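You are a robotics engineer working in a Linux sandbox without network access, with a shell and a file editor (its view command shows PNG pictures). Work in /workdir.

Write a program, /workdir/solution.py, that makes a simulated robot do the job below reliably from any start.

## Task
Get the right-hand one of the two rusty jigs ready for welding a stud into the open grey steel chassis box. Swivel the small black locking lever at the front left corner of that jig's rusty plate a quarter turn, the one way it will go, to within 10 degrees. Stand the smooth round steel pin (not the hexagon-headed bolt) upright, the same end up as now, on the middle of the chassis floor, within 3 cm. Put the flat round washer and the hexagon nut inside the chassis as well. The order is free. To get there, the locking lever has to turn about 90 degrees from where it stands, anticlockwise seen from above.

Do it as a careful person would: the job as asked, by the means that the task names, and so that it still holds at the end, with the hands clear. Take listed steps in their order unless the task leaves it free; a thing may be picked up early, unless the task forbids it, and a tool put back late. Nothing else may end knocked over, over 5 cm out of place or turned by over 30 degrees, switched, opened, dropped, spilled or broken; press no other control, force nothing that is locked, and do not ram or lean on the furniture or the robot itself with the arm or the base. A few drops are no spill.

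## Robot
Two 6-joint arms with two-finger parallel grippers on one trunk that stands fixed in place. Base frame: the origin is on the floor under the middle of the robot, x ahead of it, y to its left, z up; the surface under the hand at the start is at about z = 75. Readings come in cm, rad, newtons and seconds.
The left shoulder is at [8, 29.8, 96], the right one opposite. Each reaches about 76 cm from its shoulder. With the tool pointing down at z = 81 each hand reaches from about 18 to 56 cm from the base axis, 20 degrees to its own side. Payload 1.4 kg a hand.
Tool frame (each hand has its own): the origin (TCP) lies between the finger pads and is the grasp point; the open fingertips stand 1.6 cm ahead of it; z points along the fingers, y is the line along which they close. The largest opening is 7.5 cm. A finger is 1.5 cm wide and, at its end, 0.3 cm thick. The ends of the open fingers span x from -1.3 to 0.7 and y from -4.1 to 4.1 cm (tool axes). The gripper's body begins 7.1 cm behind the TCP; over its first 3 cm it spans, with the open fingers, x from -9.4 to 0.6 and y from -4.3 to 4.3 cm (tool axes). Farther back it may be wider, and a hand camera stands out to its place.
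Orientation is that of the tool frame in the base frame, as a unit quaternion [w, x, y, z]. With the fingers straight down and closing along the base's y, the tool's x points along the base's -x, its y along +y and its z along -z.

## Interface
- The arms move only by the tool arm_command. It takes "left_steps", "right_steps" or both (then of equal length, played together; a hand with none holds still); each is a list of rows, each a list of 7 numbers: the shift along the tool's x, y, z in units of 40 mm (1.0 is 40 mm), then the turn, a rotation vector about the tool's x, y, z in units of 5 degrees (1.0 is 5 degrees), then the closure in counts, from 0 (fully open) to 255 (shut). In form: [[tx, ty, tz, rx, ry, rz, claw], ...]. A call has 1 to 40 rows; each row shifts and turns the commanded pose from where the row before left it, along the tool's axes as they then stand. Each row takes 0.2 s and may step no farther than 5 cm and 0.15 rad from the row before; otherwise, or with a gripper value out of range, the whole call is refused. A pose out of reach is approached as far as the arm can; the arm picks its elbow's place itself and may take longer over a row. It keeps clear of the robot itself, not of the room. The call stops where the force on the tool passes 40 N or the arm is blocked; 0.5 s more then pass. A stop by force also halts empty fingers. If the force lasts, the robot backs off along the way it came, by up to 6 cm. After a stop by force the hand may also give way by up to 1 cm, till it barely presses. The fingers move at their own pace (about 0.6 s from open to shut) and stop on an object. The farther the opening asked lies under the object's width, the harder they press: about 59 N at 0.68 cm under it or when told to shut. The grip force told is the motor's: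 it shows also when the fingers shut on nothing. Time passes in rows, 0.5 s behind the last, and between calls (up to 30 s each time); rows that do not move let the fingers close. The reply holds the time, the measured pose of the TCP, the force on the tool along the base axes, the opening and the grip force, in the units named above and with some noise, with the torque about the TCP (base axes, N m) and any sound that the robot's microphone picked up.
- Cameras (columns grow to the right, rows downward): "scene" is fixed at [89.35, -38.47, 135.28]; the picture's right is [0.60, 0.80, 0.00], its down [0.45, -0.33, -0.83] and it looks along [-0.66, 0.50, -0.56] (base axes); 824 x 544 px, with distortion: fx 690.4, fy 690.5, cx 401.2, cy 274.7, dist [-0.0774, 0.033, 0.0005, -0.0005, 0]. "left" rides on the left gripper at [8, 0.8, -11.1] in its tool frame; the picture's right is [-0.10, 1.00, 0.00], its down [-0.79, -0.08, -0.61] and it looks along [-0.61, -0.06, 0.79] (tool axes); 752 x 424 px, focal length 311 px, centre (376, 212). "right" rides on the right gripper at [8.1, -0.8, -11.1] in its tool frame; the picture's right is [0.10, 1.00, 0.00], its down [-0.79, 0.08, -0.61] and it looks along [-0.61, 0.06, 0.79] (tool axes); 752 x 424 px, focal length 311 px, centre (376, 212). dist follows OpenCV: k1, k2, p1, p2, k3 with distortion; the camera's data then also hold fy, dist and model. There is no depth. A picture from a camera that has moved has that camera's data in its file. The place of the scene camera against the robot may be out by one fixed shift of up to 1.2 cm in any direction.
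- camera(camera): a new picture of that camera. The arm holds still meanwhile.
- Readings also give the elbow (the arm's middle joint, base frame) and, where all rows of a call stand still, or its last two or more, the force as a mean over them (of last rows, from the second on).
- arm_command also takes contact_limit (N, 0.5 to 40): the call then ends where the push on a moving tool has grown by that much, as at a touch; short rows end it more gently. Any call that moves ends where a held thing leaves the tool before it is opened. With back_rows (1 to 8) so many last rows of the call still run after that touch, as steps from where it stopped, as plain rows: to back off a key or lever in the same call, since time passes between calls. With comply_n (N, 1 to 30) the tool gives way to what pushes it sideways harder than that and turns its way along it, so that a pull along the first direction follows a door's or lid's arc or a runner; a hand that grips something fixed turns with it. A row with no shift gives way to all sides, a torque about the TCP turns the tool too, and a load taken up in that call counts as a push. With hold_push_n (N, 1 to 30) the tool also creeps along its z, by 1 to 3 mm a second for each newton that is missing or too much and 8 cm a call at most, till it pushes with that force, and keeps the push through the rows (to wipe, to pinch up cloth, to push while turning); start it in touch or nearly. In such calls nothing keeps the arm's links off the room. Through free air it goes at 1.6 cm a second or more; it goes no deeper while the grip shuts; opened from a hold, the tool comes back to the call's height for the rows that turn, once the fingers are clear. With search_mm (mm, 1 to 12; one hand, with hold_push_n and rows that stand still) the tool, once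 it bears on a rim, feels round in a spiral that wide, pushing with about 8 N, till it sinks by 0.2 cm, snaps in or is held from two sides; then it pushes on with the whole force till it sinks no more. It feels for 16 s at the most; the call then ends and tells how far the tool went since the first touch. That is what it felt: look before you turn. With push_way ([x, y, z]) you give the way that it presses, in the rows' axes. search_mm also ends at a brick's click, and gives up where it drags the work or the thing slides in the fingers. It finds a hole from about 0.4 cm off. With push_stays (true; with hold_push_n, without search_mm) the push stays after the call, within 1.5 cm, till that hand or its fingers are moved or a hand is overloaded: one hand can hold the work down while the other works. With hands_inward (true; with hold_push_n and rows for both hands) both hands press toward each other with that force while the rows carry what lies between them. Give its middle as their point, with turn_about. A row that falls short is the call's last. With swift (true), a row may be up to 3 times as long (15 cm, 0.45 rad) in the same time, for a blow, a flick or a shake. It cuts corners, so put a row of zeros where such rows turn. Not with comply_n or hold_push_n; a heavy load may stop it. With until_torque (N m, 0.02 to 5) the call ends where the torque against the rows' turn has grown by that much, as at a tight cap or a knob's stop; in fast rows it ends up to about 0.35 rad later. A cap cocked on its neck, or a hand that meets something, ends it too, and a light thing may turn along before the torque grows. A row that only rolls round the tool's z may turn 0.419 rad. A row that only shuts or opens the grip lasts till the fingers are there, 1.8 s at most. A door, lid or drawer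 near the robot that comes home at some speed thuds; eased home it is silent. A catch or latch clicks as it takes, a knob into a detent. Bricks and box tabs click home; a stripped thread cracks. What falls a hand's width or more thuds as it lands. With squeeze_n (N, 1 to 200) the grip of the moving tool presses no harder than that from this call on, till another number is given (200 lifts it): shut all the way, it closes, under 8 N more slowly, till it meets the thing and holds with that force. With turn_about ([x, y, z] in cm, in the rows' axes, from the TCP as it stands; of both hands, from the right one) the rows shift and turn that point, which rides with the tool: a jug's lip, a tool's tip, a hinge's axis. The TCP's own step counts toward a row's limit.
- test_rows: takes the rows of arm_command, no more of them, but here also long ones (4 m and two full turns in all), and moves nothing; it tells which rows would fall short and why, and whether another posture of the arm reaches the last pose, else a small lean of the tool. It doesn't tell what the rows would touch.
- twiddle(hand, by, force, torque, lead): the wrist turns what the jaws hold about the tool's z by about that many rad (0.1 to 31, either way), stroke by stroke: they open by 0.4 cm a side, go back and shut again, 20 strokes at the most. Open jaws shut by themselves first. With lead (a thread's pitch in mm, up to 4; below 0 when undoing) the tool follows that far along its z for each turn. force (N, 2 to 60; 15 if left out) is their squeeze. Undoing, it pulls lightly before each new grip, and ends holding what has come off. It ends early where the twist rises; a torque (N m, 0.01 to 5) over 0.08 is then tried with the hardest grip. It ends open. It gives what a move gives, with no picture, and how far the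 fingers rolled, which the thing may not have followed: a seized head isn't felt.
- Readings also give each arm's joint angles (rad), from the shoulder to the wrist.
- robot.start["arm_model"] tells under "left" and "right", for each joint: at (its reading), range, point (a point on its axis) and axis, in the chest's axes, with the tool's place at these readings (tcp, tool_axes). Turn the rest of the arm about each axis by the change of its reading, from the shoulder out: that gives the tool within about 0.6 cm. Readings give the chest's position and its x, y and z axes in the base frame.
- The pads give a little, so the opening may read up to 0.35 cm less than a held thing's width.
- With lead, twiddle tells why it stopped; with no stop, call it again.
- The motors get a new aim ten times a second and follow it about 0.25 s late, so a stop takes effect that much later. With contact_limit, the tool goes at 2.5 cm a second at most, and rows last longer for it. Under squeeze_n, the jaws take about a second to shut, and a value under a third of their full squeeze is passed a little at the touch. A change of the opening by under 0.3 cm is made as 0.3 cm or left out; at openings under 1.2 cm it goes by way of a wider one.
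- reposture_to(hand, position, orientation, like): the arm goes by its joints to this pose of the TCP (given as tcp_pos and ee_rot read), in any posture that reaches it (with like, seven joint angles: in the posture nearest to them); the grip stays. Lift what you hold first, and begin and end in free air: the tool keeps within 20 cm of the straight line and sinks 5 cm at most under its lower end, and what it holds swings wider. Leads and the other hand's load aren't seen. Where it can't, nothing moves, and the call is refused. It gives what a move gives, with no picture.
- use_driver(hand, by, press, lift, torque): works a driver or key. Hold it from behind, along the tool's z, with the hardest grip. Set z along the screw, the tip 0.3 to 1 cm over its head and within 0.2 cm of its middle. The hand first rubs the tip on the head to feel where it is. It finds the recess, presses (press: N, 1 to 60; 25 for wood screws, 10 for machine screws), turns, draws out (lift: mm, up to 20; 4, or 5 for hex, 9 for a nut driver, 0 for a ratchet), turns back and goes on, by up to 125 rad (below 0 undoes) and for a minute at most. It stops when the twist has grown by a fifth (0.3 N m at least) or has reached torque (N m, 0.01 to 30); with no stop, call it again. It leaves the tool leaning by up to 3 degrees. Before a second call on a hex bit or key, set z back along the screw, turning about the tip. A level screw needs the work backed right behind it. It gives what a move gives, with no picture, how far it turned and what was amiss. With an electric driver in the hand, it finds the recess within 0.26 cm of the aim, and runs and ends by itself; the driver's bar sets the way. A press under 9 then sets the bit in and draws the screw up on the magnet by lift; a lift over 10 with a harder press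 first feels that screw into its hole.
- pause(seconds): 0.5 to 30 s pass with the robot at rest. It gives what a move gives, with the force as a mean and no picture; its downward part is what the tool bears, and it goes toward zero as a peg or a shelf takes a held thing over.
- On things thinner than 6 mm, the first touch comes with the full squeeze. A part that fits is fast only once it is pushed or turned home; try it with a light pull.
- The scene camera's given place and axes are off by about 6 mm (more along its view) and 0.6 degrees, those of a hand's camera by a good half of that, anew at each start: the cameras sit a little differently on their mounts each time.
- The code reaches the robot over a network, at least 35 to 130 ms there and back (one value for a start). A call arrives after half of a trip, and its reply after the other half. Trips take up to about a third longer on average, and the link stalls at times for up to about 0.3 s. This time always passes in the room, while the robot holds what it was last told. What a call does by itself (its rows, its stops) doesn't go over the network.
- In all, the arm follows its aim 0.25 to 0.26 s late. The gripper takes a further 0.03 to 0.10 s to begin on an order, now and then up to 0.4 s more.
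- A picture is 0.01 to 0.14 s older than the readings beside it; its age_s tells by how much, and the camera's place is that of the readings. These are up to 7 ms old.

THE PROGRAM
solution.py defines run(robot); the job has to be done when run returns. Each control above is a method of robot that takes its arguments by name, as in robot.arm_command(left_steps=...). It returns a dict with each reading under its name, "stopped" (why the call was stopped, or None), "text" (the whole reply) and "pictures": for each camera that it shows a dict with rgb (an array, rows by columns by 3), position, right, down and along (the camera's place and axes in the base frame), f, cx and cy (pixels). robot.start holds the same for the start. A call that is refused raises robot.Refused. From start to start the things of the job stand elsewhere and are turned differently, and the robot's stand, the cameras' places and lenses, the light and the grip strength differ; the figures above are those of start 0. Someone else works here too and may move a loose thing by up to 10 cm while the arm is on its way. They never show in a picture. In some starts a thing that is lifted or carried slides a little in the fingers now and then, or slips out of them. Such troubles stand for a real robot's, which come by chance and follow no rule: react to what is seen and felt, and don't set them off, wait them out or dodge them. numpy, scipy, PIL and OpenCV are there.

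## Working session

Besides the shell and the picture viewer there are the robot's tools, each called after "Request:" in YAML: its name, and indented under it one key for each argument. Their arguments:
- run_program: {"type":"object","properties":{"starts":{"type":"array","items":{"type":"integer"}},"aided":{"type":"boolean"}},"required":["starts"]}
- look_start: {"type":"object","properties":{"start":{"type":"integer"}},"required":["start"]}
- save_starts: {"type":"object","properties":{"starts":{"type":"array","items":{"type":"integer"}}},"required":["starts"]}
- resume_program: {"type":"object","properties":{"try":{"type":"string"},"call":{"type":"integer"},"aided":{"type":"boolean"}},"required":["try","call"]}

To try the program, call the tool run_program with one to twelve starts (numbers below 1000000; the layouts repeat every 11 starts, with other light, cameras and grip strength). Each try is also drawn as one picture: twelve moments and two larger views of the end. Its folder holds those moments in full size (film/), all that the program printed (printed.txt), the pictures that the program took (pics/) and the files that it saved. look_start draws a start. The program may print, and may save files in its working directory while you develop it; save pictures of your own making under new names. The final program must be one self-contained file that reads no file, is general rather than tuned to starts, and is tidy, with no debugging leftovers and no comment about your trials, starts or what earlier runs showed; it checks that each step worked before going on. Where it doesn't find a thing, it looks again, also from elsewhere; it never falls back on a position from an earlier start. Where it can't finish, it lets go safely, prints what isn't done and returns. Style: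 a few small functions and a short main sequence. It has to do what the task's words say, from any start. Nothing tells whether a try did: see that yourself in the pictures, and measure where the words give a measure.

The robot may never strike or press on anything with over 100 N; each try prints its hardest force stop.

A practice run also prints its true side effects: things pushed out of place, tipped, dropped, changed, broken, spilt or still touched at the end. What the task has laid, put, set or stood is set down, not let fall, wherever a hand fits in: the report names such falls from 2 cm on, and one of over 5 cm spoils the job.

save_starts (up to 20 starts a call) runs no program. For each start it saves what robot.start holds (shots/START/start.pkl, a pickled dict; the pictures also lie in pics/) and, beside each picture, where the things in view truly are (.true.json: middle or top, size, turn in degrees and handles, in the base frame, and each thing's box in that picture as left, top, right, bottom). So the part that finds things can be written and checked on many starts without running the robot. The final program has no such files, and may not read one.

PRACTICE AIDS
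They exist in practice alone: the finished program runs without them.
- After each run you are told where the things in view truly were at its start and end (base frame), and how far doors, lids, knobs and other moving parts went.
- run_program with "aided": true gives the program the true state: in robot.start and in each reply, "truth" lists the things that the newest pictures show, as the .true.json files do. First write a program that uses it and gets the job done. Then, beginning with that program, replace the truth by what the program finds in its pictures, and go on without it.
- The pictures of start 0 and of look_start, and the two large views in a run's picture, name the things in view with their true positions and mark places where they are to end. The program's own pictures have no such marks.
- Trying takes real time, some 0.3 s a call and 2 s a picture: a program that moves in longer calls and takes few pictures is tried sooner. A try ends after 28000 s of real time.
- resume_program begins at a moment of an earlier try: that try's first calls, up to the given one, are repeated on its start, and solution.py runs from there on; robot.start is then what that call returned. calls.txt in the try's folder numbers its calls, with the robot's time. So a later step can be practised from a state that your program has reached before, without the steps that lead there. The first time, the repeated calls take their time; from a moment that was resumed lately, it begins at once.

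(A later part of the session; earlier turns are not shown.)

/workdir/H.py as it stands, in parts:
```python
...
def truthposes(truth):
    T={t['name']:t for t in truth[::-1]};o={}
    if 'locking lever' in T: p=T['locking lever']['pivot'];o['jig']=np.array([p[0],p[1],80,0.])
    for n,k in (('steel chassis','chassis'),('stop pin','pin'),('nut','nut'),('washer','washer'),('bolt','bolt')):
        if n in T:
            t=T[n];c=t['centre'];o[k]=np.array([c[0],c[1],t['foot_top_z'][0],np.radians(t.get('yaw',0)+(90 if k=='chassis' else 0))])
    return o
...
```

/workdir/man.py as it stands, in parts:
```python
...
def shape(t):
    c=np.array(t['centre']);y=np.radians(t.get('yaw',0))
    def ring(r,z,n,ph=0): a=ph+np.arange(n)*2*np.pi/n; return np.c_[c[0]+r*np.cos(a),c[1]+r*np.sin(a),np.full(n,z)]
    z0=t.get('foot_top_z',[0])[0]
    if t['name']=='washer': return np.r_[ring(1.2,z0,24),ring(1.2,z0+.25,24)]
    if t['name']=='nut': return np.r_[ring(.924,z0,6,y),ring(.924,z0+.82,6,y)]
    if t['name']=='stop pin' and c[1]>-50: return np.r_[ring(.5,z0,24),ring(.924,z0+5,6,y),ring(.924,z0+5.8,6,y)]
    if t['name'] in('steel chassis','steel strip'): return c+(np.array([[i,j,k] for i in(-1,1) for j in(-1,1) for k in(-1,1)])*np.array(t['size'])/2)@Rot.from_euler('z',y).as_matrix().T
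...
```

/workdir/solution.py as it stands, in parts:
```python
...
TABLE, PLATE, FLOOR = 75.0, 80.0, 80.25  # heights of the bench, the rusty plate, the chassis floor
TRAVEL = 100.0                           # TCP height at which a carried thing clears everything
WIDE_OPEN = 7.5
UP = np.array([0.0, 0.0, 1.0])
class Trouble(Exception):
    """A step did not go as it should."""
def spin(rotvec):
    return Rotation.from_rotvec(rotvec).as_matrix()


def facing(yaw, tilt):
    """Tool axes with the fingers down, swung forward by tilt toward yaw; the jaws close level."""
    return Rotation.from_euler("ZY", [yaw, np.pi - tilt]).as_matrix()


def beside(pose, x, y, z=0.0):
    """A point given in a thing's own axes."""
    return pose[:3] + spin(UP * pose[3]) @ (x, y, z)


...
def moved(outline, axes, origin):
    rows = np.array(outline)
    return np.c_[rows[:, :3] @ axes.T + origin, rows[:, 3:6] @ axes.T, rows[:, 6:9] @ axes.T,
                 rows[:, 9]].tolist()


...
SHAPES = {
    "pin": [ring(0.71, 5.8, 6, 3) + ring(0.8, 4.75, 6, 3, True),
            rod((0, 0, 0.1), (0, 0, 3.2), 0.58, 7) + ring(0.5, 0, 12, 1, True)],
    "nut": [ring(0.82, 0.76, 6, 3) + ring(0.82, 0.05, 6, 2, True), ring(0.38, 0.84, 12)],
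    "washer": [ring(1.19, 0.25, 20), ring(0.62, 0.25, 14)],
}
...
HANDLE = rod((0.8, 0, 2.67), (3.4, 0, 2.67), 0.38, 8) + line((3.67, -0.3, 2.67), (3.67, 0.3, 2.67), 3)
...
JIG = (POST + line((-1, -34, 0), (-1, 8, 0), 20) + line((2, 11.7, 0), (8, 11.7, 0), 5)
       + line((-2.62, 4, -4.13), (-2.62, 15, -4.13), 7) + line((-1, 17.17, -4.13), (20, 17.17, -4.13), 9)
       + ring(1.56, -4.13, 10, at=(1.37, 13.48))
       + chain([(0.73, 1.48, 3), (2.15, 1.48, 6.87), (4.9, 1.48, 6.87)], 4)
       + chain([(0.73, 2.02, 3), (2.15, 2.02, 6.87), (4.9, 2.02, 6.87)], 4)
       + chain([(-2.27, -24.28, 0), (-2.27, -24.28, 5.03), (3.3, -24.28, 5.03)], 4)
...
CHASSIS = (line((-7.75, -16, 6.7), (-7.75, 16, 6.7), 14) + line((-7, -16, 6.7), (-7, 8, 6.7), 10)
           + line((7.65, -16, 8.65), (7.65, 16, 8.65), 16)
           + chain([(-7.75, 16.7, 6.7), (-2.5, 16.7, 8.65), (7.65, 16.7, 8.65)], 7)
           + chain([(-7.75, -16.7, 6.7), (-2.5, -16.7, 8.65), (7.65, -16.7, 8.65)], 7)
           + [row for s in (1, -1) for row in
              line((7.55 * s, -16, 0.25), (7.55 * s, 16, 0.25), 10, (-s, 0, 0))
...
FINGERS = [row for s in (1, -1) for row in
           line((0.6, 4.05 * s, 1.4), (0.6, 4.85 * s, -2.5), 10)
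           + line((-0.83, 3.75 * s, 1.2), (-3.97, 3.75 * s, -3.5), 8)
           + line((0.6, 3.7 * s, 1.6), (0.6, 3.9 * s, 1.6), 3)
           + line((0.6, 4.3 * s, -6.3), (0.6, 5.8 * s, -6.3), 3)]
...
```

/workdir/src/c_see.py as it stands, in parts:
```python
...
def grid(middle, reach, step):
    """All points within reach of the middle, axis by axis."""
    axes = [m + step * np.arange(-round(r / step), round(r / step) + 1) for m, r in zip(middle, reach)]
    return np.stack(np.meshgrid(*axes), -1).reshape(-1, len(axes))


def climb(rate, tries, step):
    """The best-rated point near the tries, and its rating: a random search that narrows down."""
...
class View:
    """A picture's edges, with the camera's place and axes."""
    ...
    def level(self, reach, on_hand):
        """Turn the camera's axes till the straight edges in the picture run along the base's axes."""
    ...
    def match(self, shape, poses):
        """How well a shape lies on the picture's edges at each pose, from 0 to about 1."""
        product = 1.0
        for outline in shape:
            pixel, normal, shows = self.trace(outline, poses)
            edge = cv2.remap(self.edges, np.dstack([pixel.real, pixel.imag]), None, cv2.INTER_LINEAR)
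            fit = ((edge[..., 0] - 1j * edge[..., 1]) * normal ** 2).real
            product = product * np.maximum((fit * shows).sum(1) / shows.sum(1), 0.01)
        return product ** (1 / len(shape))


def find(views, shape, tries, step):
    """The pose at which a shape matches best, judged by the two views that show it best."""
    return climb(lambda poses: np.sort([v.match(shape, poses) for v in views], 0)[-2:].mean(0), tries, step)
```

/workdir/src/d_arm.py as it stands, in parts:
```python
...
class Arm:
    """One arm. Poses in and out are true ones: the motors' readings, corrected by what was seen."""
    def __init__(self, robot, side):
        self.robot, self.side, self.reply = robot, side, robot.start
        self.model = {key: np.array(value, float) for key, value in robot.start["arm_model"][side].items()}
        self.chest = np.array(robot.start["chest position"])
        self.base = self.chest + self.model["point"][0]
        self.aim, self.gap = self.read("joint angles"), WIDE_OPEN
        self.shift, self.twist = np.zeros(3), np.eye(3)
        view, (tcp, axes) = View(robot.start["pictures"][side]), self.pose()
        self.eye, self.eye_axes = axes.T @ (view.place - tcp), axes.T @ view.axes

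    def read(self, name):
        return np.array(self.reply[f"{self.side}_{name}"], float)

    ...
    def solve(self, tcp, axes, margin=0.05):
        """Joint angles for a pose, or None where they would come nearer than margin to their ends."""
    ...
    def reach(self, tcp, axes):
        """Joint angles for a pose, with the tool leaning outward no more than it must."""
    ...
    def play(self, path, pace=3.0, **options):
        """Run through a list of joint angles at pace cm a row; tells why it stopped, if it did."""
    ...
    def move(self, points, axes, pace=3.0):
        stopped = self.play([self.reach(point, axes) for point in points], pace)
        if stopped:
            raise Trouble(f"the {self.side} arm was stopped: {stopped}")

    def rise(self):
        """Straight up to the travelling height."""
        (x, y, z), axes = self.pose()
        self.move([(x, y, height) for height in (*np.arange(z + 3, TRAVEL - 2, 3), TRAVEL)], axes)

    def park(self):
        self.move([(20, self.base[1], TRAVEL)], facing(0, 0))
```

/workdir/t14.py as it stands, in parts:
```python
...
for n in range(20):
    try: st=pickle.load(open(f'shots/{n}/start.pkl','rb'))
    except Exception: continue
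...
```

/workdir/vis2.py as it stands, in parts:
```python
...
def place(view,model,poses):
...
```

```bash
cd /workdir && python3 - <<'E'
s=open('src/c_see.py').read()
s=s.replace('''        return product ** (1 / len(shape))
''','''        return product ** (1 / len(shape))

    def align(self, marks, reach):
        """Shift the camera till an outline in the base frame lies on its edges; gives the shift."""
        off, _ = climb(lambda offs: self.match([marks], offs) - 0.03 * ((offs / reach) ** 2).sum(1),
                       grid([0] * 4, (reach, reach, reach, 0), reach / 10), (0.15, 0.15, 0.15, 0))
        self.place -= off[:3]
        return -off[:3]
''')
open('src/c_see.py','w').write(s)
s=open('src/d_arm.py').read()
s=s.replace('''        self.eye, self.eye_axes = axes.T @ (view.place - tcp), axes.T @ view.axes
''','''        view.place, view.axes = axes.T @ (view.place - tcp), axes.T @ view.axes
        fingers, _ = find([view], [FINGERS], grid([0] * 4, (0.9, 0.9, 1.35, 0), 0.15), (0.1, 0.1, 0.1, 0))
        self.eye, self.eye_axes = view.place - fingers[:3], view.axes
''')
s+='''
    def steer(self, tcp, axes):
        """One step toward a pose, with the command led ahead by as much as each joint lags."""
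        joints = self.read("joint angles")
        off, lag = self.reach(tcp, axes) - joints, self.aim - joints
        lag = np.where((abs(off) > 0.002) & (lag * np.sign(off) < 0.003), 0.003 * np.sign(off), lag)
        stopped = self.play([joints + off + lag], 1.0)
        if stopped:
            raise Trouble(f"the {self.side} arm was stopped: {stopped}")

    def settle(self, tcp, axes, within):
        for _ in range(12):
            self.steer(tcp, axes)
            if np.linalg.norm(self.pose()[0] - tcp) < within:
                return
        if np.linalg.norm(self.pose()[0] - tcp) > 3 * within:
            raise Trouble(f"the {self.side} hand did not get to {np.round(tcp)}")

    def sink(self, tcp, axes, touch=False):
        """Go straight down to a pose in ever smaller steps; with touch, till the hand is borne."""
        stalls = 0
        for _ in range(30):
            height = self.pose()[0][2] - tcp[2]
            if stalls == 2 or height < (-1.2 if touch else 0.1):
                break
            self.steer(tcp + UP * (height - max(0.4 * height, 0.2)), axes)
            stalls = stalls + 1 if self.pose()[0][2] - tcp[2] > height - 0.06 else 0
        return height

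    def grip(self, gap, **options):
        self.gap = gap
        self.play([self.aim] * 2, **options)

    def look(self, marks=None):
        """A new, levelled view from the hand, which also corrects the hand's pose."""
        view = View(self.robot.camera(camera=self.side)["pictures"][self.side])
        tcp, axes = self.pose()
        view.axes = axes @ self.eye_axes
        view.level(0.1, True)
        self.twist = self.twist @ axes.T @ view.axes @ self.eye_axes.T
        view.place = tcp + self.pose()[1] @ self.eye
        if marks:
            self.shift += view.align(marks, 1.5)
        return view


'''
open('src/d_arm.py','w').write(s)
open('src/e_bench.py','w').write('''# ---- The bench

# Blocks to keep clear of, as (x from, x to, y from, y to, top).
JIG_BLOCKS = [(-1, 40, -38, 11.7, 0), (-2.6, 40, 2.7, 17.2, -4.1), (-2.6, 40, -43, -31, -4.1),   # plates
              (-1.3, 1.3, -1.3, 1.3, 3.2), (0.2, 4.9, 1.5, 2, 6.9), (6, 7, -8, -7, 4.5),         # post, stops
              (-2.3, 3.3, -24.3, -23.4, 5), (1.4, 4, -31, -24.8, 3),
              (-11, -6, -9, -7, -3), (-6, 6, -9, -7, 2.3), (-11, 0, 26, 28.5, -4.3),             # leads
              (8, 18, 4.4, 12, 13), (5, 20, -38, -31, 11.7), (-7.5, 5.5, 31.7, 55, 3.6)]         # clamps, pedal
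WALLS = [(-7.8, -7, -16.8, 16.8, 6.7), (7.5, 7.8, -16.8, 16.8, 9),
         (-7.8, 7.8, 16.5, 16.8, 9), (-7.8, 7.8, -16.8, -16.5, 9)]
TRUNK = [(-15, 15.5, -43, 43, 86.7)]
BULK = {"pin": (-0.9, 0.9, -0.9, 0.9, 5.8), "nut": (-0.9, 0.9, -0.9, 0.9, 0.9), "washer": (-1.2, 1.2, -1.2, 1.2, 0.3)}
LEAST_MATCH = {"washer": 0.55, "nut": 0.45, "pin": 0.38}


def within(pose, points):
    """Points of the base frame in a thing's own axes."""
    return (points - pose[:3]) @ spin(UP * pose[3])


class Bench:
    """Where the jig, its lever, the chassis and the loose things are, as seen from all round."""

    def __init__(self, robot, arms, sidestep):
        views = []
        for arm in arms:
            for y in (0.3 * arm.base[1], 0.8 * arm.base[1]):
                arm.move([(21, y + sidestep, TRAVEL)], facing(0, 0))
                views.append(arm.look())
            arm.park()
        everywhere = grid((35, 8, PLATE, 0), (15, 22, 1, 0), 0.5)
        sightings = [find([view], [JIG], everywhere, (0.3, 0.3, 0.3, 0)) for view in views]
        sightings = [pose for pose, match in sightings if match > 0.4]
        if not sightings:
            raise Trouble("the jig is not to be seen")
        self.jig = np.r_[np.median(sightings, 0)[:2], PLATE, 0]
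        views.append(View(robot.camera(camera="scene")["pictures"]["scene"]))
        views[-1].level(0.04, False)
        self.marks = moved(JIG, np.eye(3), self.jig[:3])
        for view in views:
            view.align(self.marks, 3)
        self.find_chassis(views, beside(self.jig, 15, -13), 0)
        self.marks += moved(CHASSIS, spin(UP * self.chassis[3]), self.chassis[:3])
        for arm in arms:
            self.overlook(arm)
            views.append(arm.look(self.marks))
            arm.park()
        self.find_lever(views)
        self.find_things(views)

    def overlook(self, arm, tilt=0.0):
        yaw = arm.bearing(self.chassis)
        arm.move([beside(np.r_[self.chassis[:2], TRAVEL, yaw], -10, 0)], facing(yaw, tilt))

    def find_chassis(self, views, near, rise):
        tries = [grid((*near, yaw), (11, 11, rise, 0), 0.5) for yaw in np.arange(-0.6, 0.61, 0.05)]
        pose, match = find(views, [CHASSIS], np.concatenate(tries), (0.3, 0.3, 0.3 * rise, 0.02))
        if match < 0.35:
            raise Trouble("the chassis is not to be seen")
        self.chassis = pose

    def find_lever(self, views):
        self.lever, _ = find(views, [HANDLE], grid(self.jig + (0, 0, 0, 2.36), (0, 0, 0, 1), 0.02), (0, 0, 0, 0.02))

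    def find_things(self, views):
        tries = grid(self.jig + (8, -3, 0, 0), (19, 42, 0, 0), 0.3)
        tries[:, 2] = self.ground(tries[:, :3])
        tries[:, 3] = np.random.default_rng(0).uniform(0, np.pi / 3, len(tries))
        self.things = {}
        for name, least in LEAST_MATCH.items():
            pose, match = find(views, SHAPES[name], tries, (0.15, 0.15, 0.03, 0.3))
            if match > least:
                self.things[name] = pose
                tries = tries[np.linalg.norm(tries[:, :2] - pose[:2], axis=1) > 1.6]

    def ground(self, points):
        """The height of the surface under each point."""
        x, y, _ = within(self.jig, points).T
        plates = [(x > x0) & (x < x1) & (y > y0) & (y < y1) for x0, x1, y0, y1, _ in JIG_BLOCKS[:3]]
        return np.select([self.inside(points), *plates], [FLOOR, *(PLATE + b[4] for b in JIG_BLOCKS[:3])], TABLE)

    def inside(self, points):
        return (abs(within(self.chassis, points)[..., :2]) < (7.6, 16.6)).all(-1)

    def room(self, points, name, foot):
        """How far the points stay from everything that rises above the height foot, but for one thing."""
        groups = [(self.jig, JIG_BLOCKS), (self.chassis, WALLS), (self.lever, [(0, 3.7, -0.4, 0.4, 3.1)]),
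                  (np.zeros(4), TRUNK)] + [(pose, [BULK[n]]) for n, pose in self.things.items() if n != name]
        gaps = []
        for pose, blocks in groups:
            x, y, z = within(pose, points).T
            gaps += [np.max([x0 - x, x - x1, y0 - y, y - y1, z - top], 0).min()
                     for x0, x1, y0, y1, top in blocks if pose[2] + top > foot + 0.15]
        return min(gaps)

    def undone(self):
        """The parts of the job that the pictures do not show as done."""
        done = {name for name, pose in self.things.items() if self.inside(pose[:3])}
        if "pin" in done and np.linalg.norm(self.things["pin"][:2] - self.chassis[:2]) > 2.3:
            done.remove("pin")
        if abs(self.lever[3] - np.pi) < np.radians(6):
            done.add("lever")
        return [name for name in ("pin", "nut", "washer", "lever") if name not in done]


''')
open('src/f_job.py','w').write('''# ---- The job

# How each thing is held: its width, the height of the grip above its foot, that point in the tool's axes.
GRIPS = {"pin": (1.6, 5.3, (-0.3, 0, 0.5)), "nut": (1.6, 0, (0.1, 0, 1.65)), "washer": (2.4, 0, (0.15, 0, 1.65))}
# A finger along the tool's z: how far back its x reaches, and its thickness.
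FINGER = [(1.6, -0.4, 0.3), (0.8, -1.2, 0.5), (0, -1.8, 0.7), (-1.5, -2.9, 1), (-3.3, -4.3, 1.6),
          (-4.8, -6.3, 2.3), (-6.3, -9.4, 2.3)]
BODY = np.r_[grid((-4.4, 0, -7.1), (5, 4.5, 0), 1.1), grid((8.7, 0, -12), (2, 2, 2), 2),
             grid((-5, 0, -14), (7, 3.5, 0), 3.5)]
TILTS = np.radians(np.arange(0, 41, 5))


def hand(gap):
    """Points all over the hand, in the tool's axes."""
    return np.r_[BODY, [(x, side * (gap / 2 + out), z) for z, back, thick in FINGER
                        for x in np.linspace(back, 0.6, 6) for out in (0, thick) for side in (1, -1)]]


def tcp_for(name, pose, axes):
    _, height, point = GRIPS[name]
    return pose[:3] + UP * height - axes @ point


def stance(arm, bench, name, pose, tilts, flats=False):
    """The best way for an arm to hold a thing at a pose, as (merit, yaw, tilt)."""
    points, bearing, ways = hand(GRIPS[name][0] + 1.3), arm.bearing(pose), []
    for yaw in bearing + np.radians(np.arange(-95, 96, 5)):
        for tilt in tilts:
            axes = facing(yaw, tilt)
            room = bench.room(tcp_for(name, pose, axes) + points @ axes.T, name, pose[2])
            askew = flats * abs(np.sin(3 * (yaw - pose[3])))
            ways.append((-4 * np.exp(-room / 0.5) - 0.6 * askew - 0.3 * abs(yaw - bearing) - tilt
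                         - 0.02 * np.linalg.norm(pose[:2] - arm.base[:2]), yaw, tilt))
    for merit, yaw, tilt in sorted(ways, reverse=True):
        axes = facing(yaw, tilt)
        if merit > -8 and all(arm.solve(tcp_for(name, pose, axes) + UP * z, axes, 0.1) is not None for z in (0, 2)):
            return merit, yaw, tilt
    return -np.inf, 0, 0


def pick(arm, bench, name, axes):
    """Close in on a thing, finding it anew on the way down, grip it and lift it."""
    width, pose = GRIPS[name][0], bench.things[name]
    arm.move([(*tcp_for(name, pose, axes)[:2], TRAVEL)], axes)
    for height, gap in ((11, WIDE_OPEN), (3, width + 1.3)):
        arm.grip(gap)
        arm.settle(tcp_for(name, pose, axes) + UP * height, axes, 0.1 * height)
        view = arm.look(bench.marks)
        pose, match = find([view], SHAPES[name], grid(pose, (0.9, 0.9, 0.3, 0.3), 0.15), (0.1, 0.1, 0.1, 0.1))
        if match < LEAST_MATCH[name]:
            raise Trouble(f"the {name} is no longer where it was")
    if arm.sink(tcp_for(name, pose, axes), axes, touch=name != "pin") > 0.6:
        raise Trouble(f"something is in the way of the {name}")
    arm.grip(0, squeeze_n=30)
    check_hold(arm, name)
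    arm.rise()
    check_hold(arm, name)


def check_hold(arm, name):
    if abs(arm.read("opening") - GRIPS[name][0]) > 0.45:
        raise Trouble(f"the {name} is not in the hand")


def put(arm, name, pose, axes):
    """Set the held thing down, let go and lift the hand."""
    tcp = tcp_for(name, pose, axes)
    arm.move([(*tcp[:2], z) for z in np.linspace(TRAVEL, tcp[2] + 4, 4)], axes, 2.0)
    check_hold(arm, name)
    arm.sink(tcp, axes, touch=True)
    arm.play([(arm.aim + arm.read("joint angles")) / 2])
    for wider in (0.6, 2):
        arm.grip(GRIPS[name][0] + wider)
    arm.rise()


def goal(arm, bench, name):
    """Where a thing is to go: the pin in the middle, the others clear of it on the arm's side."""
    x, y = {"pin": (0, 0), "nut": (-2, 7.5), "washer": (-2, 11)}[name]
    return np.r_[beside(bench.chassis, x, y * np.sign(arm.base[1]), FLOOR - PLATE), 0]


def bring(arms, bench, name):
    """Take a thing from where it is into the chassis."""
    if name not in bench.things:
        raise Trouble(f"the {name} is not to be seen")
    ways = []
    for arm in arms:
        least = stance(arm, bench, name, goal(arm, bench, name), TILTS)[2] + 0.05 if name == "pin" else 0
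        ways.append((*stance(arm, bench, name, bench.things[name], TILTS[TILTS >= least], name != "washer"), arm))
    merit, yaw, tilt, arm = max(ways, key=lambda way: way[0])
    if merit == -np.inf:
        raise Trouble(f"neither hand can get at the {name}")
    pick(arm, bench, name, facing(yaw, tilt))
    bench.overlook(arm, tilt)
    bench.find_chassis([arm.look()], bench.chassis[:3], 1)
    spot = goal(arm, bench, name)
    merit, yaw, tilt = stance(arm, bench, name, spot, [tilt] if name == "pin" else TILTS)
    put(arm, name, spot, facing(yaw, tilt))
    bench.things[name] = spot
    arm.gap = WIDE_OPEN
    arm.park()


def turn_lever(arm, bench):
    """Reach behind the handle with the left finger and draw it round to its stop."""
    axes, gap = facing(0, np.radians(20)), 5.0

    def tcp_at(angle):
        behind = beside(np.r_[bench.jig[:3], angle], 2.8, -0.45, 2.67)
        return behind - axes @ (0.6, gap / 2, 0.3)

    arm.move([(*tcp_at(np.pi / 2)[:2], TRAVEL), tcp_at(np.pi / 2) + UP * 7], axes)
    bench.find_lever([arm.look(bench.marks)])
    start = bench.lever[3] - 0.2
    arm.grip(gap)
    arm.settle(tcp_at(start) + UP * 6, axes, 0.2)
    if arm.sink(tcp_at(start), axes) > 0.5:
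        raise Trouble("the finger does not get behind the lever")
    for angle in np.arange(start, np.pi + 0.25, 0.12):
        arm.steer(tcp_at(min(angle, np.pi + 0.1)), axes)
    arm.settle(tcp_at(np.pi - 0.25), axes, 0.3)
    arm.rise()
    arm.gap = WIDE_OPEN
    arm.park()


def run(robot):
    arms = [Arm(robot, "left"), Arm(robot, "right")]
    undone = ["pin", "nut", "washer", "lever"]
    for sidestep in (0, 4, -4):
        try:
            for arm in arms:
                arm.grip(max(arm.gap, 3.5))
                arm.rise()
                arm.gap = WIDE_OPEN
                arm.park()
            bench = Bench(robot, arms, sidestep)
            undone = bench.undone()
            if not undone:
                return
            for name in undone:
                turn_lever(arms[0], bench) if name == "lever" else bring(arms, bench, name)
        except (Trouble, robot.Refused) as trouble:
            print(trouble)
    print("Not done:", ", ".join(undone))
''')
open('dev_wrap.py','w').write('''

# ======== development wrapper
import pickle, time, traceback
np.set_printoptions(precision=2, suppress=True, linewidth=220)
_L=[]; _V=[]; _C={'n':0,'truth':None}
def _log(*a): _L.append('%3d '%_C['n']+' '.join(str(round(float(x),2)) if isinstance(x,(float,np.floating)) else str(x) for x in a))
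def _name(shape):
    for k,v in SHAPES.items():
        if v is shape: return k
    for k in ('JIG','CHASSIS','HANDLE','FINGERS'):
        if globals()[k] is shape[0]: return k
    return 'other'
def _wrap(owner,name,after):
    f=owner[name] if isinstance(owner,dict) else getattr(owner,name)
    def g(*a,**k):
        r=f(*a,**k);after(r,*a,**k);return r
    if isinstance(owner,dict): owner[name]=g
    else: setattr(owner,name,g)
def _af(r,views,shape,tries,step,*a,**k):
    _log('find',_name(shape),r[0],r[1],np.array([v.match(shape,r[0][None])[0] for v in views]) if len(views)>1 else '')
    _V.append((_C['n'],_name(shape),shape if _name(shape)=='other' else None,r,[(getattr(v,'_n',0),v.place.copy(),v.axes.copy()) for v in views]))
_wrap(globals(),'find',_af)
_wrap(View,'__init__',lambda r,s,p:setattr(s,'_n',_C['n']))
_wrap(View,'align',lambda r,s,m,*a:_log('align',r,s.match([m],np.zeros((1,4)))[0]))
_wrap(Arm,'look',lambda r,s,*a,**k:_log('look',s.side,'tcp',s.pose()[0],'shift',s.shift,'twist',Rotation.from_matrix(s.twist).as_rotvec(degrees=True)))
_wrap(Arm,'steer',lambda r,s,tcp,axes,*a,**k:_log('  steer',np.array(tcp),'off',s.pose()[0]-tcp,Rotation.from_matrix(s.pose()[1]@axes.T).as_rotvec(degrees=True).round(1),'F',s.read('ft_force')))
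_wrap(Arm,'sink',lambda r,s,*a,**k:_log('sink',r))
_wrap(Arm,'grip',lambda r,s,g,**k:_log('grip',float(g),'->',s.read('opening'),s.read('finger_force'),s.pose()[0]))
_wrap(globals(),'stance',lambda r,arm,b,n,p,*a,**k:_log('stance',arm.side,n,p,r[0],np.degrees(r[1:3])))
_run=run
class _Robot:
    def __init__(s,r): s.r=r;s.start=r.start;s.Refused=r.Refused
    def __getattr__(s,k):
        def g(**a):
            _C['n']+=1;r=getattr(s.r,k)(**a)
            if r.get('stopped'): _log('STOPPED',r['stopped'])
            for l in r['text'].split('\\n'):
                if 'sound' in l or 'heard' in l: _log('TEXT',l)
            if k=='camera' and r.get('truth'):
                T={t['name']:t for t in r['truth'][::-1]}
                for n in('stop pin','nut','washer','locking lever','steel chassis','bolt'):
                    if n in T:
                        t=T[n];d=str({q:t[q] for q in t if q in('centre','yaw','now','foot_top_z','tilt','up','size')})
                        if _C.get(n)!=d and t.get('centre',[0,0])[1]>-60: _C[n]=d;_log('TRUTH',n,d)
            return r
        return g
def run(robot):
    global print
    _p=print
    def print(*a): _log('PRINT',*a);_p(*a)
    t=time.time()
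    try: _run(_Robot(robot))
    except Exception: print(traceback.format_exc())
    _log('real',time.time()-t)
    open('log.txt','w').write('\\n'.join(_L)+'\\n');pickle.dump(_V,open('finds.pkl','wb'))
'''.replace("    global print\n    _p=print\n","    global print\n    import builtins;_p=builtins.print\n"))
open('mk.sh','w').write('cat src/*.py > solution.py; [ "$1" = clean ] || cat dev_wrap.py $1 >> solution.py; python3 -c "import solution"\n')
E
sh mk.sh
cat > t16.py <<'E'
from H import *
import json
class R: pass
for n in (0,1,2,3,4,6,7,8,9,10):
    st=pickle.load(open(f'shots/{n}/start.pkl','rb'));r=R();r.start=st
    tr=[]
    for f in glob.glob(f'shots/{n}/pics/*.true.json'):
        d=json.load(open(f));tr+=d if isinstance(d,list) else d['things']
    tr=[t for t in tr if t.get('centre',[0,0])[1]>-60]
    T=truthposes(tr);arms=[Arm(r,s) for s in('left','right')]
    b=Bench.__new__(Bench);b.jig=T['jig'];b.chassis=T['chassis'];b.lever=b.jig+(0,0,0,np.pi/2);b.things={k:T[k] for k in SHAPES if k in T}
    for name in ('pin','nut','washer'):
        if name not in b.things: continue
        o=[];t0=time.time()
        for arm in arms:
            g=stance(arm,b,name,goal(arm,b,name),TILTS)
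            least=g[2]+.05 if name=='pin' else 0
            m,y,t=stance(arm,b,name,b.things[name],TILTS[TILTS>=least],name!='washer');ax=facing(y,t)
            room=b.room(tcp_for(name,b.things[name],ax)+hand(GRIPS[name][0]+1.3)@ax.T,name,75)
            o.append('%s m%.1f yaw %.0f tilt %.0f room %.1f askew %.0f put(%.1f %.0f %.0f)'%(arm.side,m,np.degrees(y),np.degrees(t),room,(np.degrees(y-b.things[name][3])+30)%60-30,g[0],*np.degrees(g[1:])))
        print(n,name,(b.things[name]-b.jig)[:2],*o,'%.1fs'%(time.time()-t0))
        b.things[name]=goal(arms[0],b,name)
E
python3 t16.py
```

```text
0 pin [-5.8 -3.1] left m-1.4 yaw -57 tilt 30 room 1.5 askew -0 put(-1.4 -36 20) right m-1.7 yaw 65 tilt 20 room 1.3 askew 2 put(-1.3 33 15) 1.6s
0 nut [-8.3  9. ] left m-1.1 yaw 52 tilt 5 room 1.9 askew -1 put(-1.4 -10 15) right m-1.7 yaw 58 tilt 15 room 1.8 askew 5 put(-1.4 12 15) 0.9s
0 washer [-5.9 22.8] left m-1.0 yaw -72 tilt 0 room 2.0 askew -12 put(-3.7 -1 5) right m-inf yaw 0 tilt 0 room 0.8 askew 0 put(-1.7 3 10) 4.1s
1 pin [ -3.6 -11.4] left m-3.7 yaw -89 tilt 30 room 0.5 askew 25 put(-1.6 -40 25) right m-2.7 yaw 66 tilt 35 room 0.6 askew -0 put(-1.2 28 10) 1.4s
1 nut [ -8.8 -20.1] left m-1.2 yaw -115 tilt 0 room 2.3 askew 0 put(-1.5 -10 15) right m-0.8 yaw 66 tilt 5 room 2.0 askew 1 put(-1.3 11 15) 0.5s
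1 washer [-1.3 20.3] left m-1.2 yaw 90 tilt 5 room 2.2 askew 13 put(-3.8 -2 5) right m-2.3 yaw 74 tilt 35 room 1.2 askew -3 put(-1.6 2 10) 1.4s
2 pin [ -6.3 -21.2] left m-1.5 yaw -60 tilt 25 room 1.7 askew 2 put(-1.4 -36 20) right m-1.6 yaw 53 tilt 25 room 1.3 askew -5 put(-1.3 33 15) 1.2s
2 nut [ -7.4 -15.2] left m-1.3 yaw -97 tilt 0 room 1.5 askew -4 put(-1.4 -10 15) right m-1.3 yaw 87 tilt 15 room 1.8 askew -0 put(-1.4 12 15) 0.6s
2 washer [ 4.3 18.7] left m-1.7 yaw 92 tilt 0 room 1.0 askew -11 put(-3.7 -1 5) right m-inf yaw 0 tilt 0 room -0.6 askew 17 put(-1.7 3 10) 1.4s
3 pin [ -2.7 -12.3] left m-2.8 yaw -3 tilt 30 room 0.7 askew 2 put(-1.6 -40 25) right m-2.3 yaw -1 tilt 15 room 0.7 askew 4 put(-1.2 28 10) 1.3s
3 nut [-7.3  3.4] left m-1.2 yaw -87 tilt 5 room 1.3 askew -1 put(-1.5 -10 15) right m-1.3 yaw 92 tilt 0 room 1.6 askew -2 put(-1.3 11 15) 0.6s
3 washer [-7.7 15.8] left m-0.7 yaw -33 tilt 0 room 1.7 askew -26 put(-3.8 -2 5) right m-1.5 yaw 68 tilt 20 room 2.3 askew 15 put(-1.6 2 10) 1.0s
4 pin [ -3.3 -24.4] left m-4.9 yaw 13 tilt 30 room 0.2 askew 6 put(-1.6 -40 25) right m-2.3 yaw 12 tilt 15 room 0.6 askew 5 put(-1.2 28 10) 2.1s
4 nut [-9.6  7.4] left m-1.1 yaw -63 tilt 10 room 1.3 askew -0 put(-1.5 -10 15) right m-1.1 yaw 57 tilt 0 room 2.0 askew -0 put(-1.3 11 15) 0.6s
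4 washer [-5.5 11.6] left m-1.3 yaw -10 tilt 5 room 0.9 askew 20 put(-3.8 -2 5) right m-2.5 yaw 35 tilt 15 room 0.7 askew 5 put(-1.6 2 10) 0.9s
6 pin [-6.8  2.4] left m-1.3 yaw -80 tilt 25 room 2.2 askew 0 put(-1.4 -36 20) right m-1.7 yaw 99 tilt 20 room 1.8 askew -1 put(-1.3 33 15) 2.1s
6 nut [-7.7  7.5] left m-1.1 yaw 54 tilt 5 room 1.9 askew 1 put(-1.4 -10 15) right m-1.6 yaw 57 tilt 15 room 2.1 askew 4 put(-1.4 12 15) 0.7s
6 washer [-9.1 16.4] left m-0.7 yaw -54 tilt 0 room 1.9 askew 12 put(-3.7 -1 5) right m-1.8 yaw 71 tilt 30 room 2.9 askew 17 put(-1.7 3 10) 1.5s
7 pin [ -2.2 -19.2] left m-6.2 yaw -18 tilt 35 room -0.0 askew 7 put(-1.7 -36 30) right m-3.4 yaw -1 tilt 30 room 0.5 askew 24 put(-1.4 28 20) 2.7s
7 nut [-5.3 -2.3] left m-2.6 yaw -52 tilt 40 room 0.9 askew -19 put(-1.6 -28 10) right m-2.0 yaw 151 tilt 0 room 1.0 askew 4 put(-1.4 20 15) 0.8s
7 washer [-8.3 17.9] left m-0.6 yaw -48 tilt 0 room 2.3 askew 12 put(-3.2 -41 15) right m-1.6 yaw 70 tilt 25 room 2.9 askew 10 put(-1.8 16 10) 1.5s
8 pin [-5.3  7.2] left m-1.4 yaw -44 tilt 25 room 1.6 askew -6 put(-1.4 -36 20) right m-1.7 yaw 80 tilt 20 room 1.7 askew -2 put(-1.3 33 15) 1.5s
8 nut [-9.1 11.6] left m-0.9 yaw -97 tilt 0 room 3.8 askew 1 put(-1.4 -10 15) right m-1.6 yaw 80 tilt 20 room 3.7 askew -2 put(-1.4 12 15) 1.0s
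8 washer [ 3.  21.4] left m-0.8 yaw 7 tilt 0 room 1.6 askew -8 put(-3.7 -1 5) right m-inf yaw 0 tilt 0 room 1.7 askew -15 put(-1.7 3 10) 4.0s
9 pin [ -9.5 -16.1] left m-2.2 yaw -147 tilt 30 room 1.2 askew -1 put(-1.6 -47 25) right m-1.1 yaw 34 tilt 5 room 1.0 askew -0 put(-1.0 26 0) 1.5s
9 nut [-5.   9.7] left m-2.6 yaw -139 tilt 15 room 0.6 askew -1 put(-1.6 -13 15) right m-3.0 yaw 101 tilt 0 room 0.4 askew -1 put(-1.2 12 15) 0.7s
9 washer [ 2.7 22.8] left m-0.6 yaw -10 tilt 0 room 2.3 askew 30 put(-3.7 0 5) right m-2.1 yaw 59 tilt 30 room 1.3 askew -21 put(-1.5 2 10) 1.9s
10 pin [-5.4 -3.6] left m-1.5 yaw -75 tilt 20 room 1.2 askew -2 put(-1.3 -43 15) right m-1.4 yaw 106 tilt 5 room 1.4 askew -1 put(-1.0 31 0) 0.8s
10 nut [-7.   7.6] left m-1.2 yaw -97 tilt 0 room 1.7 askew 12 put(-1.5 -13 15) right m-1.2 yaw 69 tilt 0 room 1.5 askew -2 put(-1.3 9 15) 0.7s
10 washer [-5.3 21.8] left m-0.7 yaw -63 tilt 0 room 2.4 askew -26 put(-3.6 0 5) right m-1.9 yaw 78 tilt 30 room 2.1 askew -5 put(-1.6 -1 10) 1.1s
```

```bash
cd /workdir && python3 - <<'E'
s=open('src/f_job.py').read()
a=s.index('def goal(');b=s.index('def bring(')
s=s[:a]+'''def goal(arm, bench, name):
    """Where a thing is to go: the pin in the middle, the others where the hand has most room."""
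    places = [(0, 0)] if name == "pin" else [(-2.5, y) for y in (-11, -7, 7, 11)]
    spots = [np.r_[beside(bench.chassis, x, y, FLOOR - PLATE), 0] for x, y in places]
    return max(spots, key=lambda spot: stance(arm, bench, name, spot, TILTS)[0])


'''+s[b:]
s=s.replace('return np.r_[BODY, [(x, side','return np.r_[BODY, [(0, 0, 1.6)], [(x, side')
open('src/f_job.py','w').write(s)
E
sh mk.sh
```

```text
(no output)
```

Request:
run_program:
  starts: [0]
  aided: true

```text
start 0: the program ran to its end; ended at 366 s after 150 calls; force stops 0; side effects: washer was dropped, not set down; washer was let fall 13 cm into its place; picture: runs/005_start0/film.png
truly, at the start (base frame, cm): locking lever middle [34.8, 13.1, 82.6], turned to 0.0 degrees (shut 0.0, open 90.0); stop pin middle [29.0, 9.2, 77.9], turned 123.0 degrees; steel chassis middle [49.5, -1.5, 84.6], turned -90.0 degrees; washer middle [28.9, 35.1, 75.1], turned -120.0 degrees; nut middle [26.5, 21.3, 75.4], turned 113.0 degrees; right swing clamp arm middle [47.6, -22.4, 90.5], turned to 0.0 degrees (shut 0.0, open 90.0); right swing clamp rod middle [51.6, -22.4, 87.3], slid to 0.0 (shut 0.0, open 1.2); air tube offcut middle [44.2, -38.8, 75.3], turned -90.0 degrees; start box lead middle [26.5, -31.0, 74.4]; steel strip middle [55.4, -36.7, 75.1], turned -72.0 degrees; red start button middle [51.1, -49.2, 82.8], slid to -0.0 (shut 0.0, open 0.4); left swing clamp arm middle [48.5, 20.0, 91.7], turned to 0.0 degrees (shut 0.0, open 90.0); start button box middle [50.4, -48.5, 78.9], turned -48.0 degrees; left swing clamp rod middle [46.2, 20.0, 87.5], slid to 0.0 (shut 0.0, open 3.0); bolt middle [28.0, -6.2, 75.9], turned -90.0 degrees; foot switch middle [33.6, 54.6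, 79.3], turned -90.0 degrees
truly, at the end (base frame, cm): locking lever middle [34.8, 13.1, 82.6], turned to 0.0 degrees (shut 0.0, open 90.0); stop pin middle [49.6, -1.4, 83.1], turned 91.0 degrees; steel chassis middle [49.5, -1.5, 84.6], turned -90.0 degrees; washer middle [46.3, 5.2, 80.9], turned -46.0 degrees; nut middle [47.5, 5.1, 80.6], turned 172.0 degrees; start box lead middle [26.5, -31.0, 74.4]; right swing clamp arm middle [47.6, -22.4, 90.5], turned to 0.0 degrees (shut 0.0, open 90.0); left swing clamp rod middle [46.2, 20.0, 87.5], slid to 0.0 (shut 0.0, open 3.0); left swing clamp arm middle [48.5, 20.0, 91.7], turned to 0.0 degrees (shut 0.0, open 90.0); bolt middle [28.0, -6.2, 75.9], turned -90.0 degrees; right swing clamp rod middle [51.6, -22.4, 87.3], slid to 0.0 (shut 0.0, open 1.2); foot switch middle [33.6, 54.6, 79.3], turned -90.0 degrees; pedal lead middle [25.6, 38.9, 66.1]; air tube offcut middle [44.2, -38.8, 75.3], turned -90.0 degrees; rear jig near clamp rod middle [52.9, 52.1, 88.3], slid to 0.0 (shut 0.0, open 2.5); rear jig near clamp arm middle [52.9, 54.4, 92.7], turned to 0.0 degrees (shut 0.0, open 90.0)
truly, parts that move: locking lever turns from 0 (shut) to 90 (open) degrees: 0 at the start, 0 to 0 on the way, 0 at the end; right swing clamp arm turns from 0 (shut) to 90 (open) degrees: 0 at the start, 0 to 0 on the way, 0 at the end; right swing clamp rod slides from 0 (shut) to 12 (open) mm: 0 at the start, 0 to 0 on the way, 0 at the end; red start button slides from 0 (shut) to 4 (open) mm: -0 at the start, -0 to -0 on the way, -0 at the end; left swing clamp arm turns from 0 (shut) to 90 (open) degrees: 0 at the start, 0 to 0 on the way, 0 at the end; left swing clamp rod slides from 0 (shut) to 30 (open) mm: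 0 at the start, 0 to 0 on the way, 0 at the end; rear jig near clamp rod slides from 0 (shut) to 25 (open) mm: 0 at the start, 0 to 0 on the way, 0 at the end; rear jig near clamp arm turns from 0 (shut) to 90 (open) degrees: 0 at the start, 0 to 0 on the way, 0 at the end
the left arm was stopped: stopped in row 16 (left hand): the held thing left the tool; the commanded pose is now the measured one
the nut is not to be seen
the nut is not to be seen
Not done: nut, lever
```

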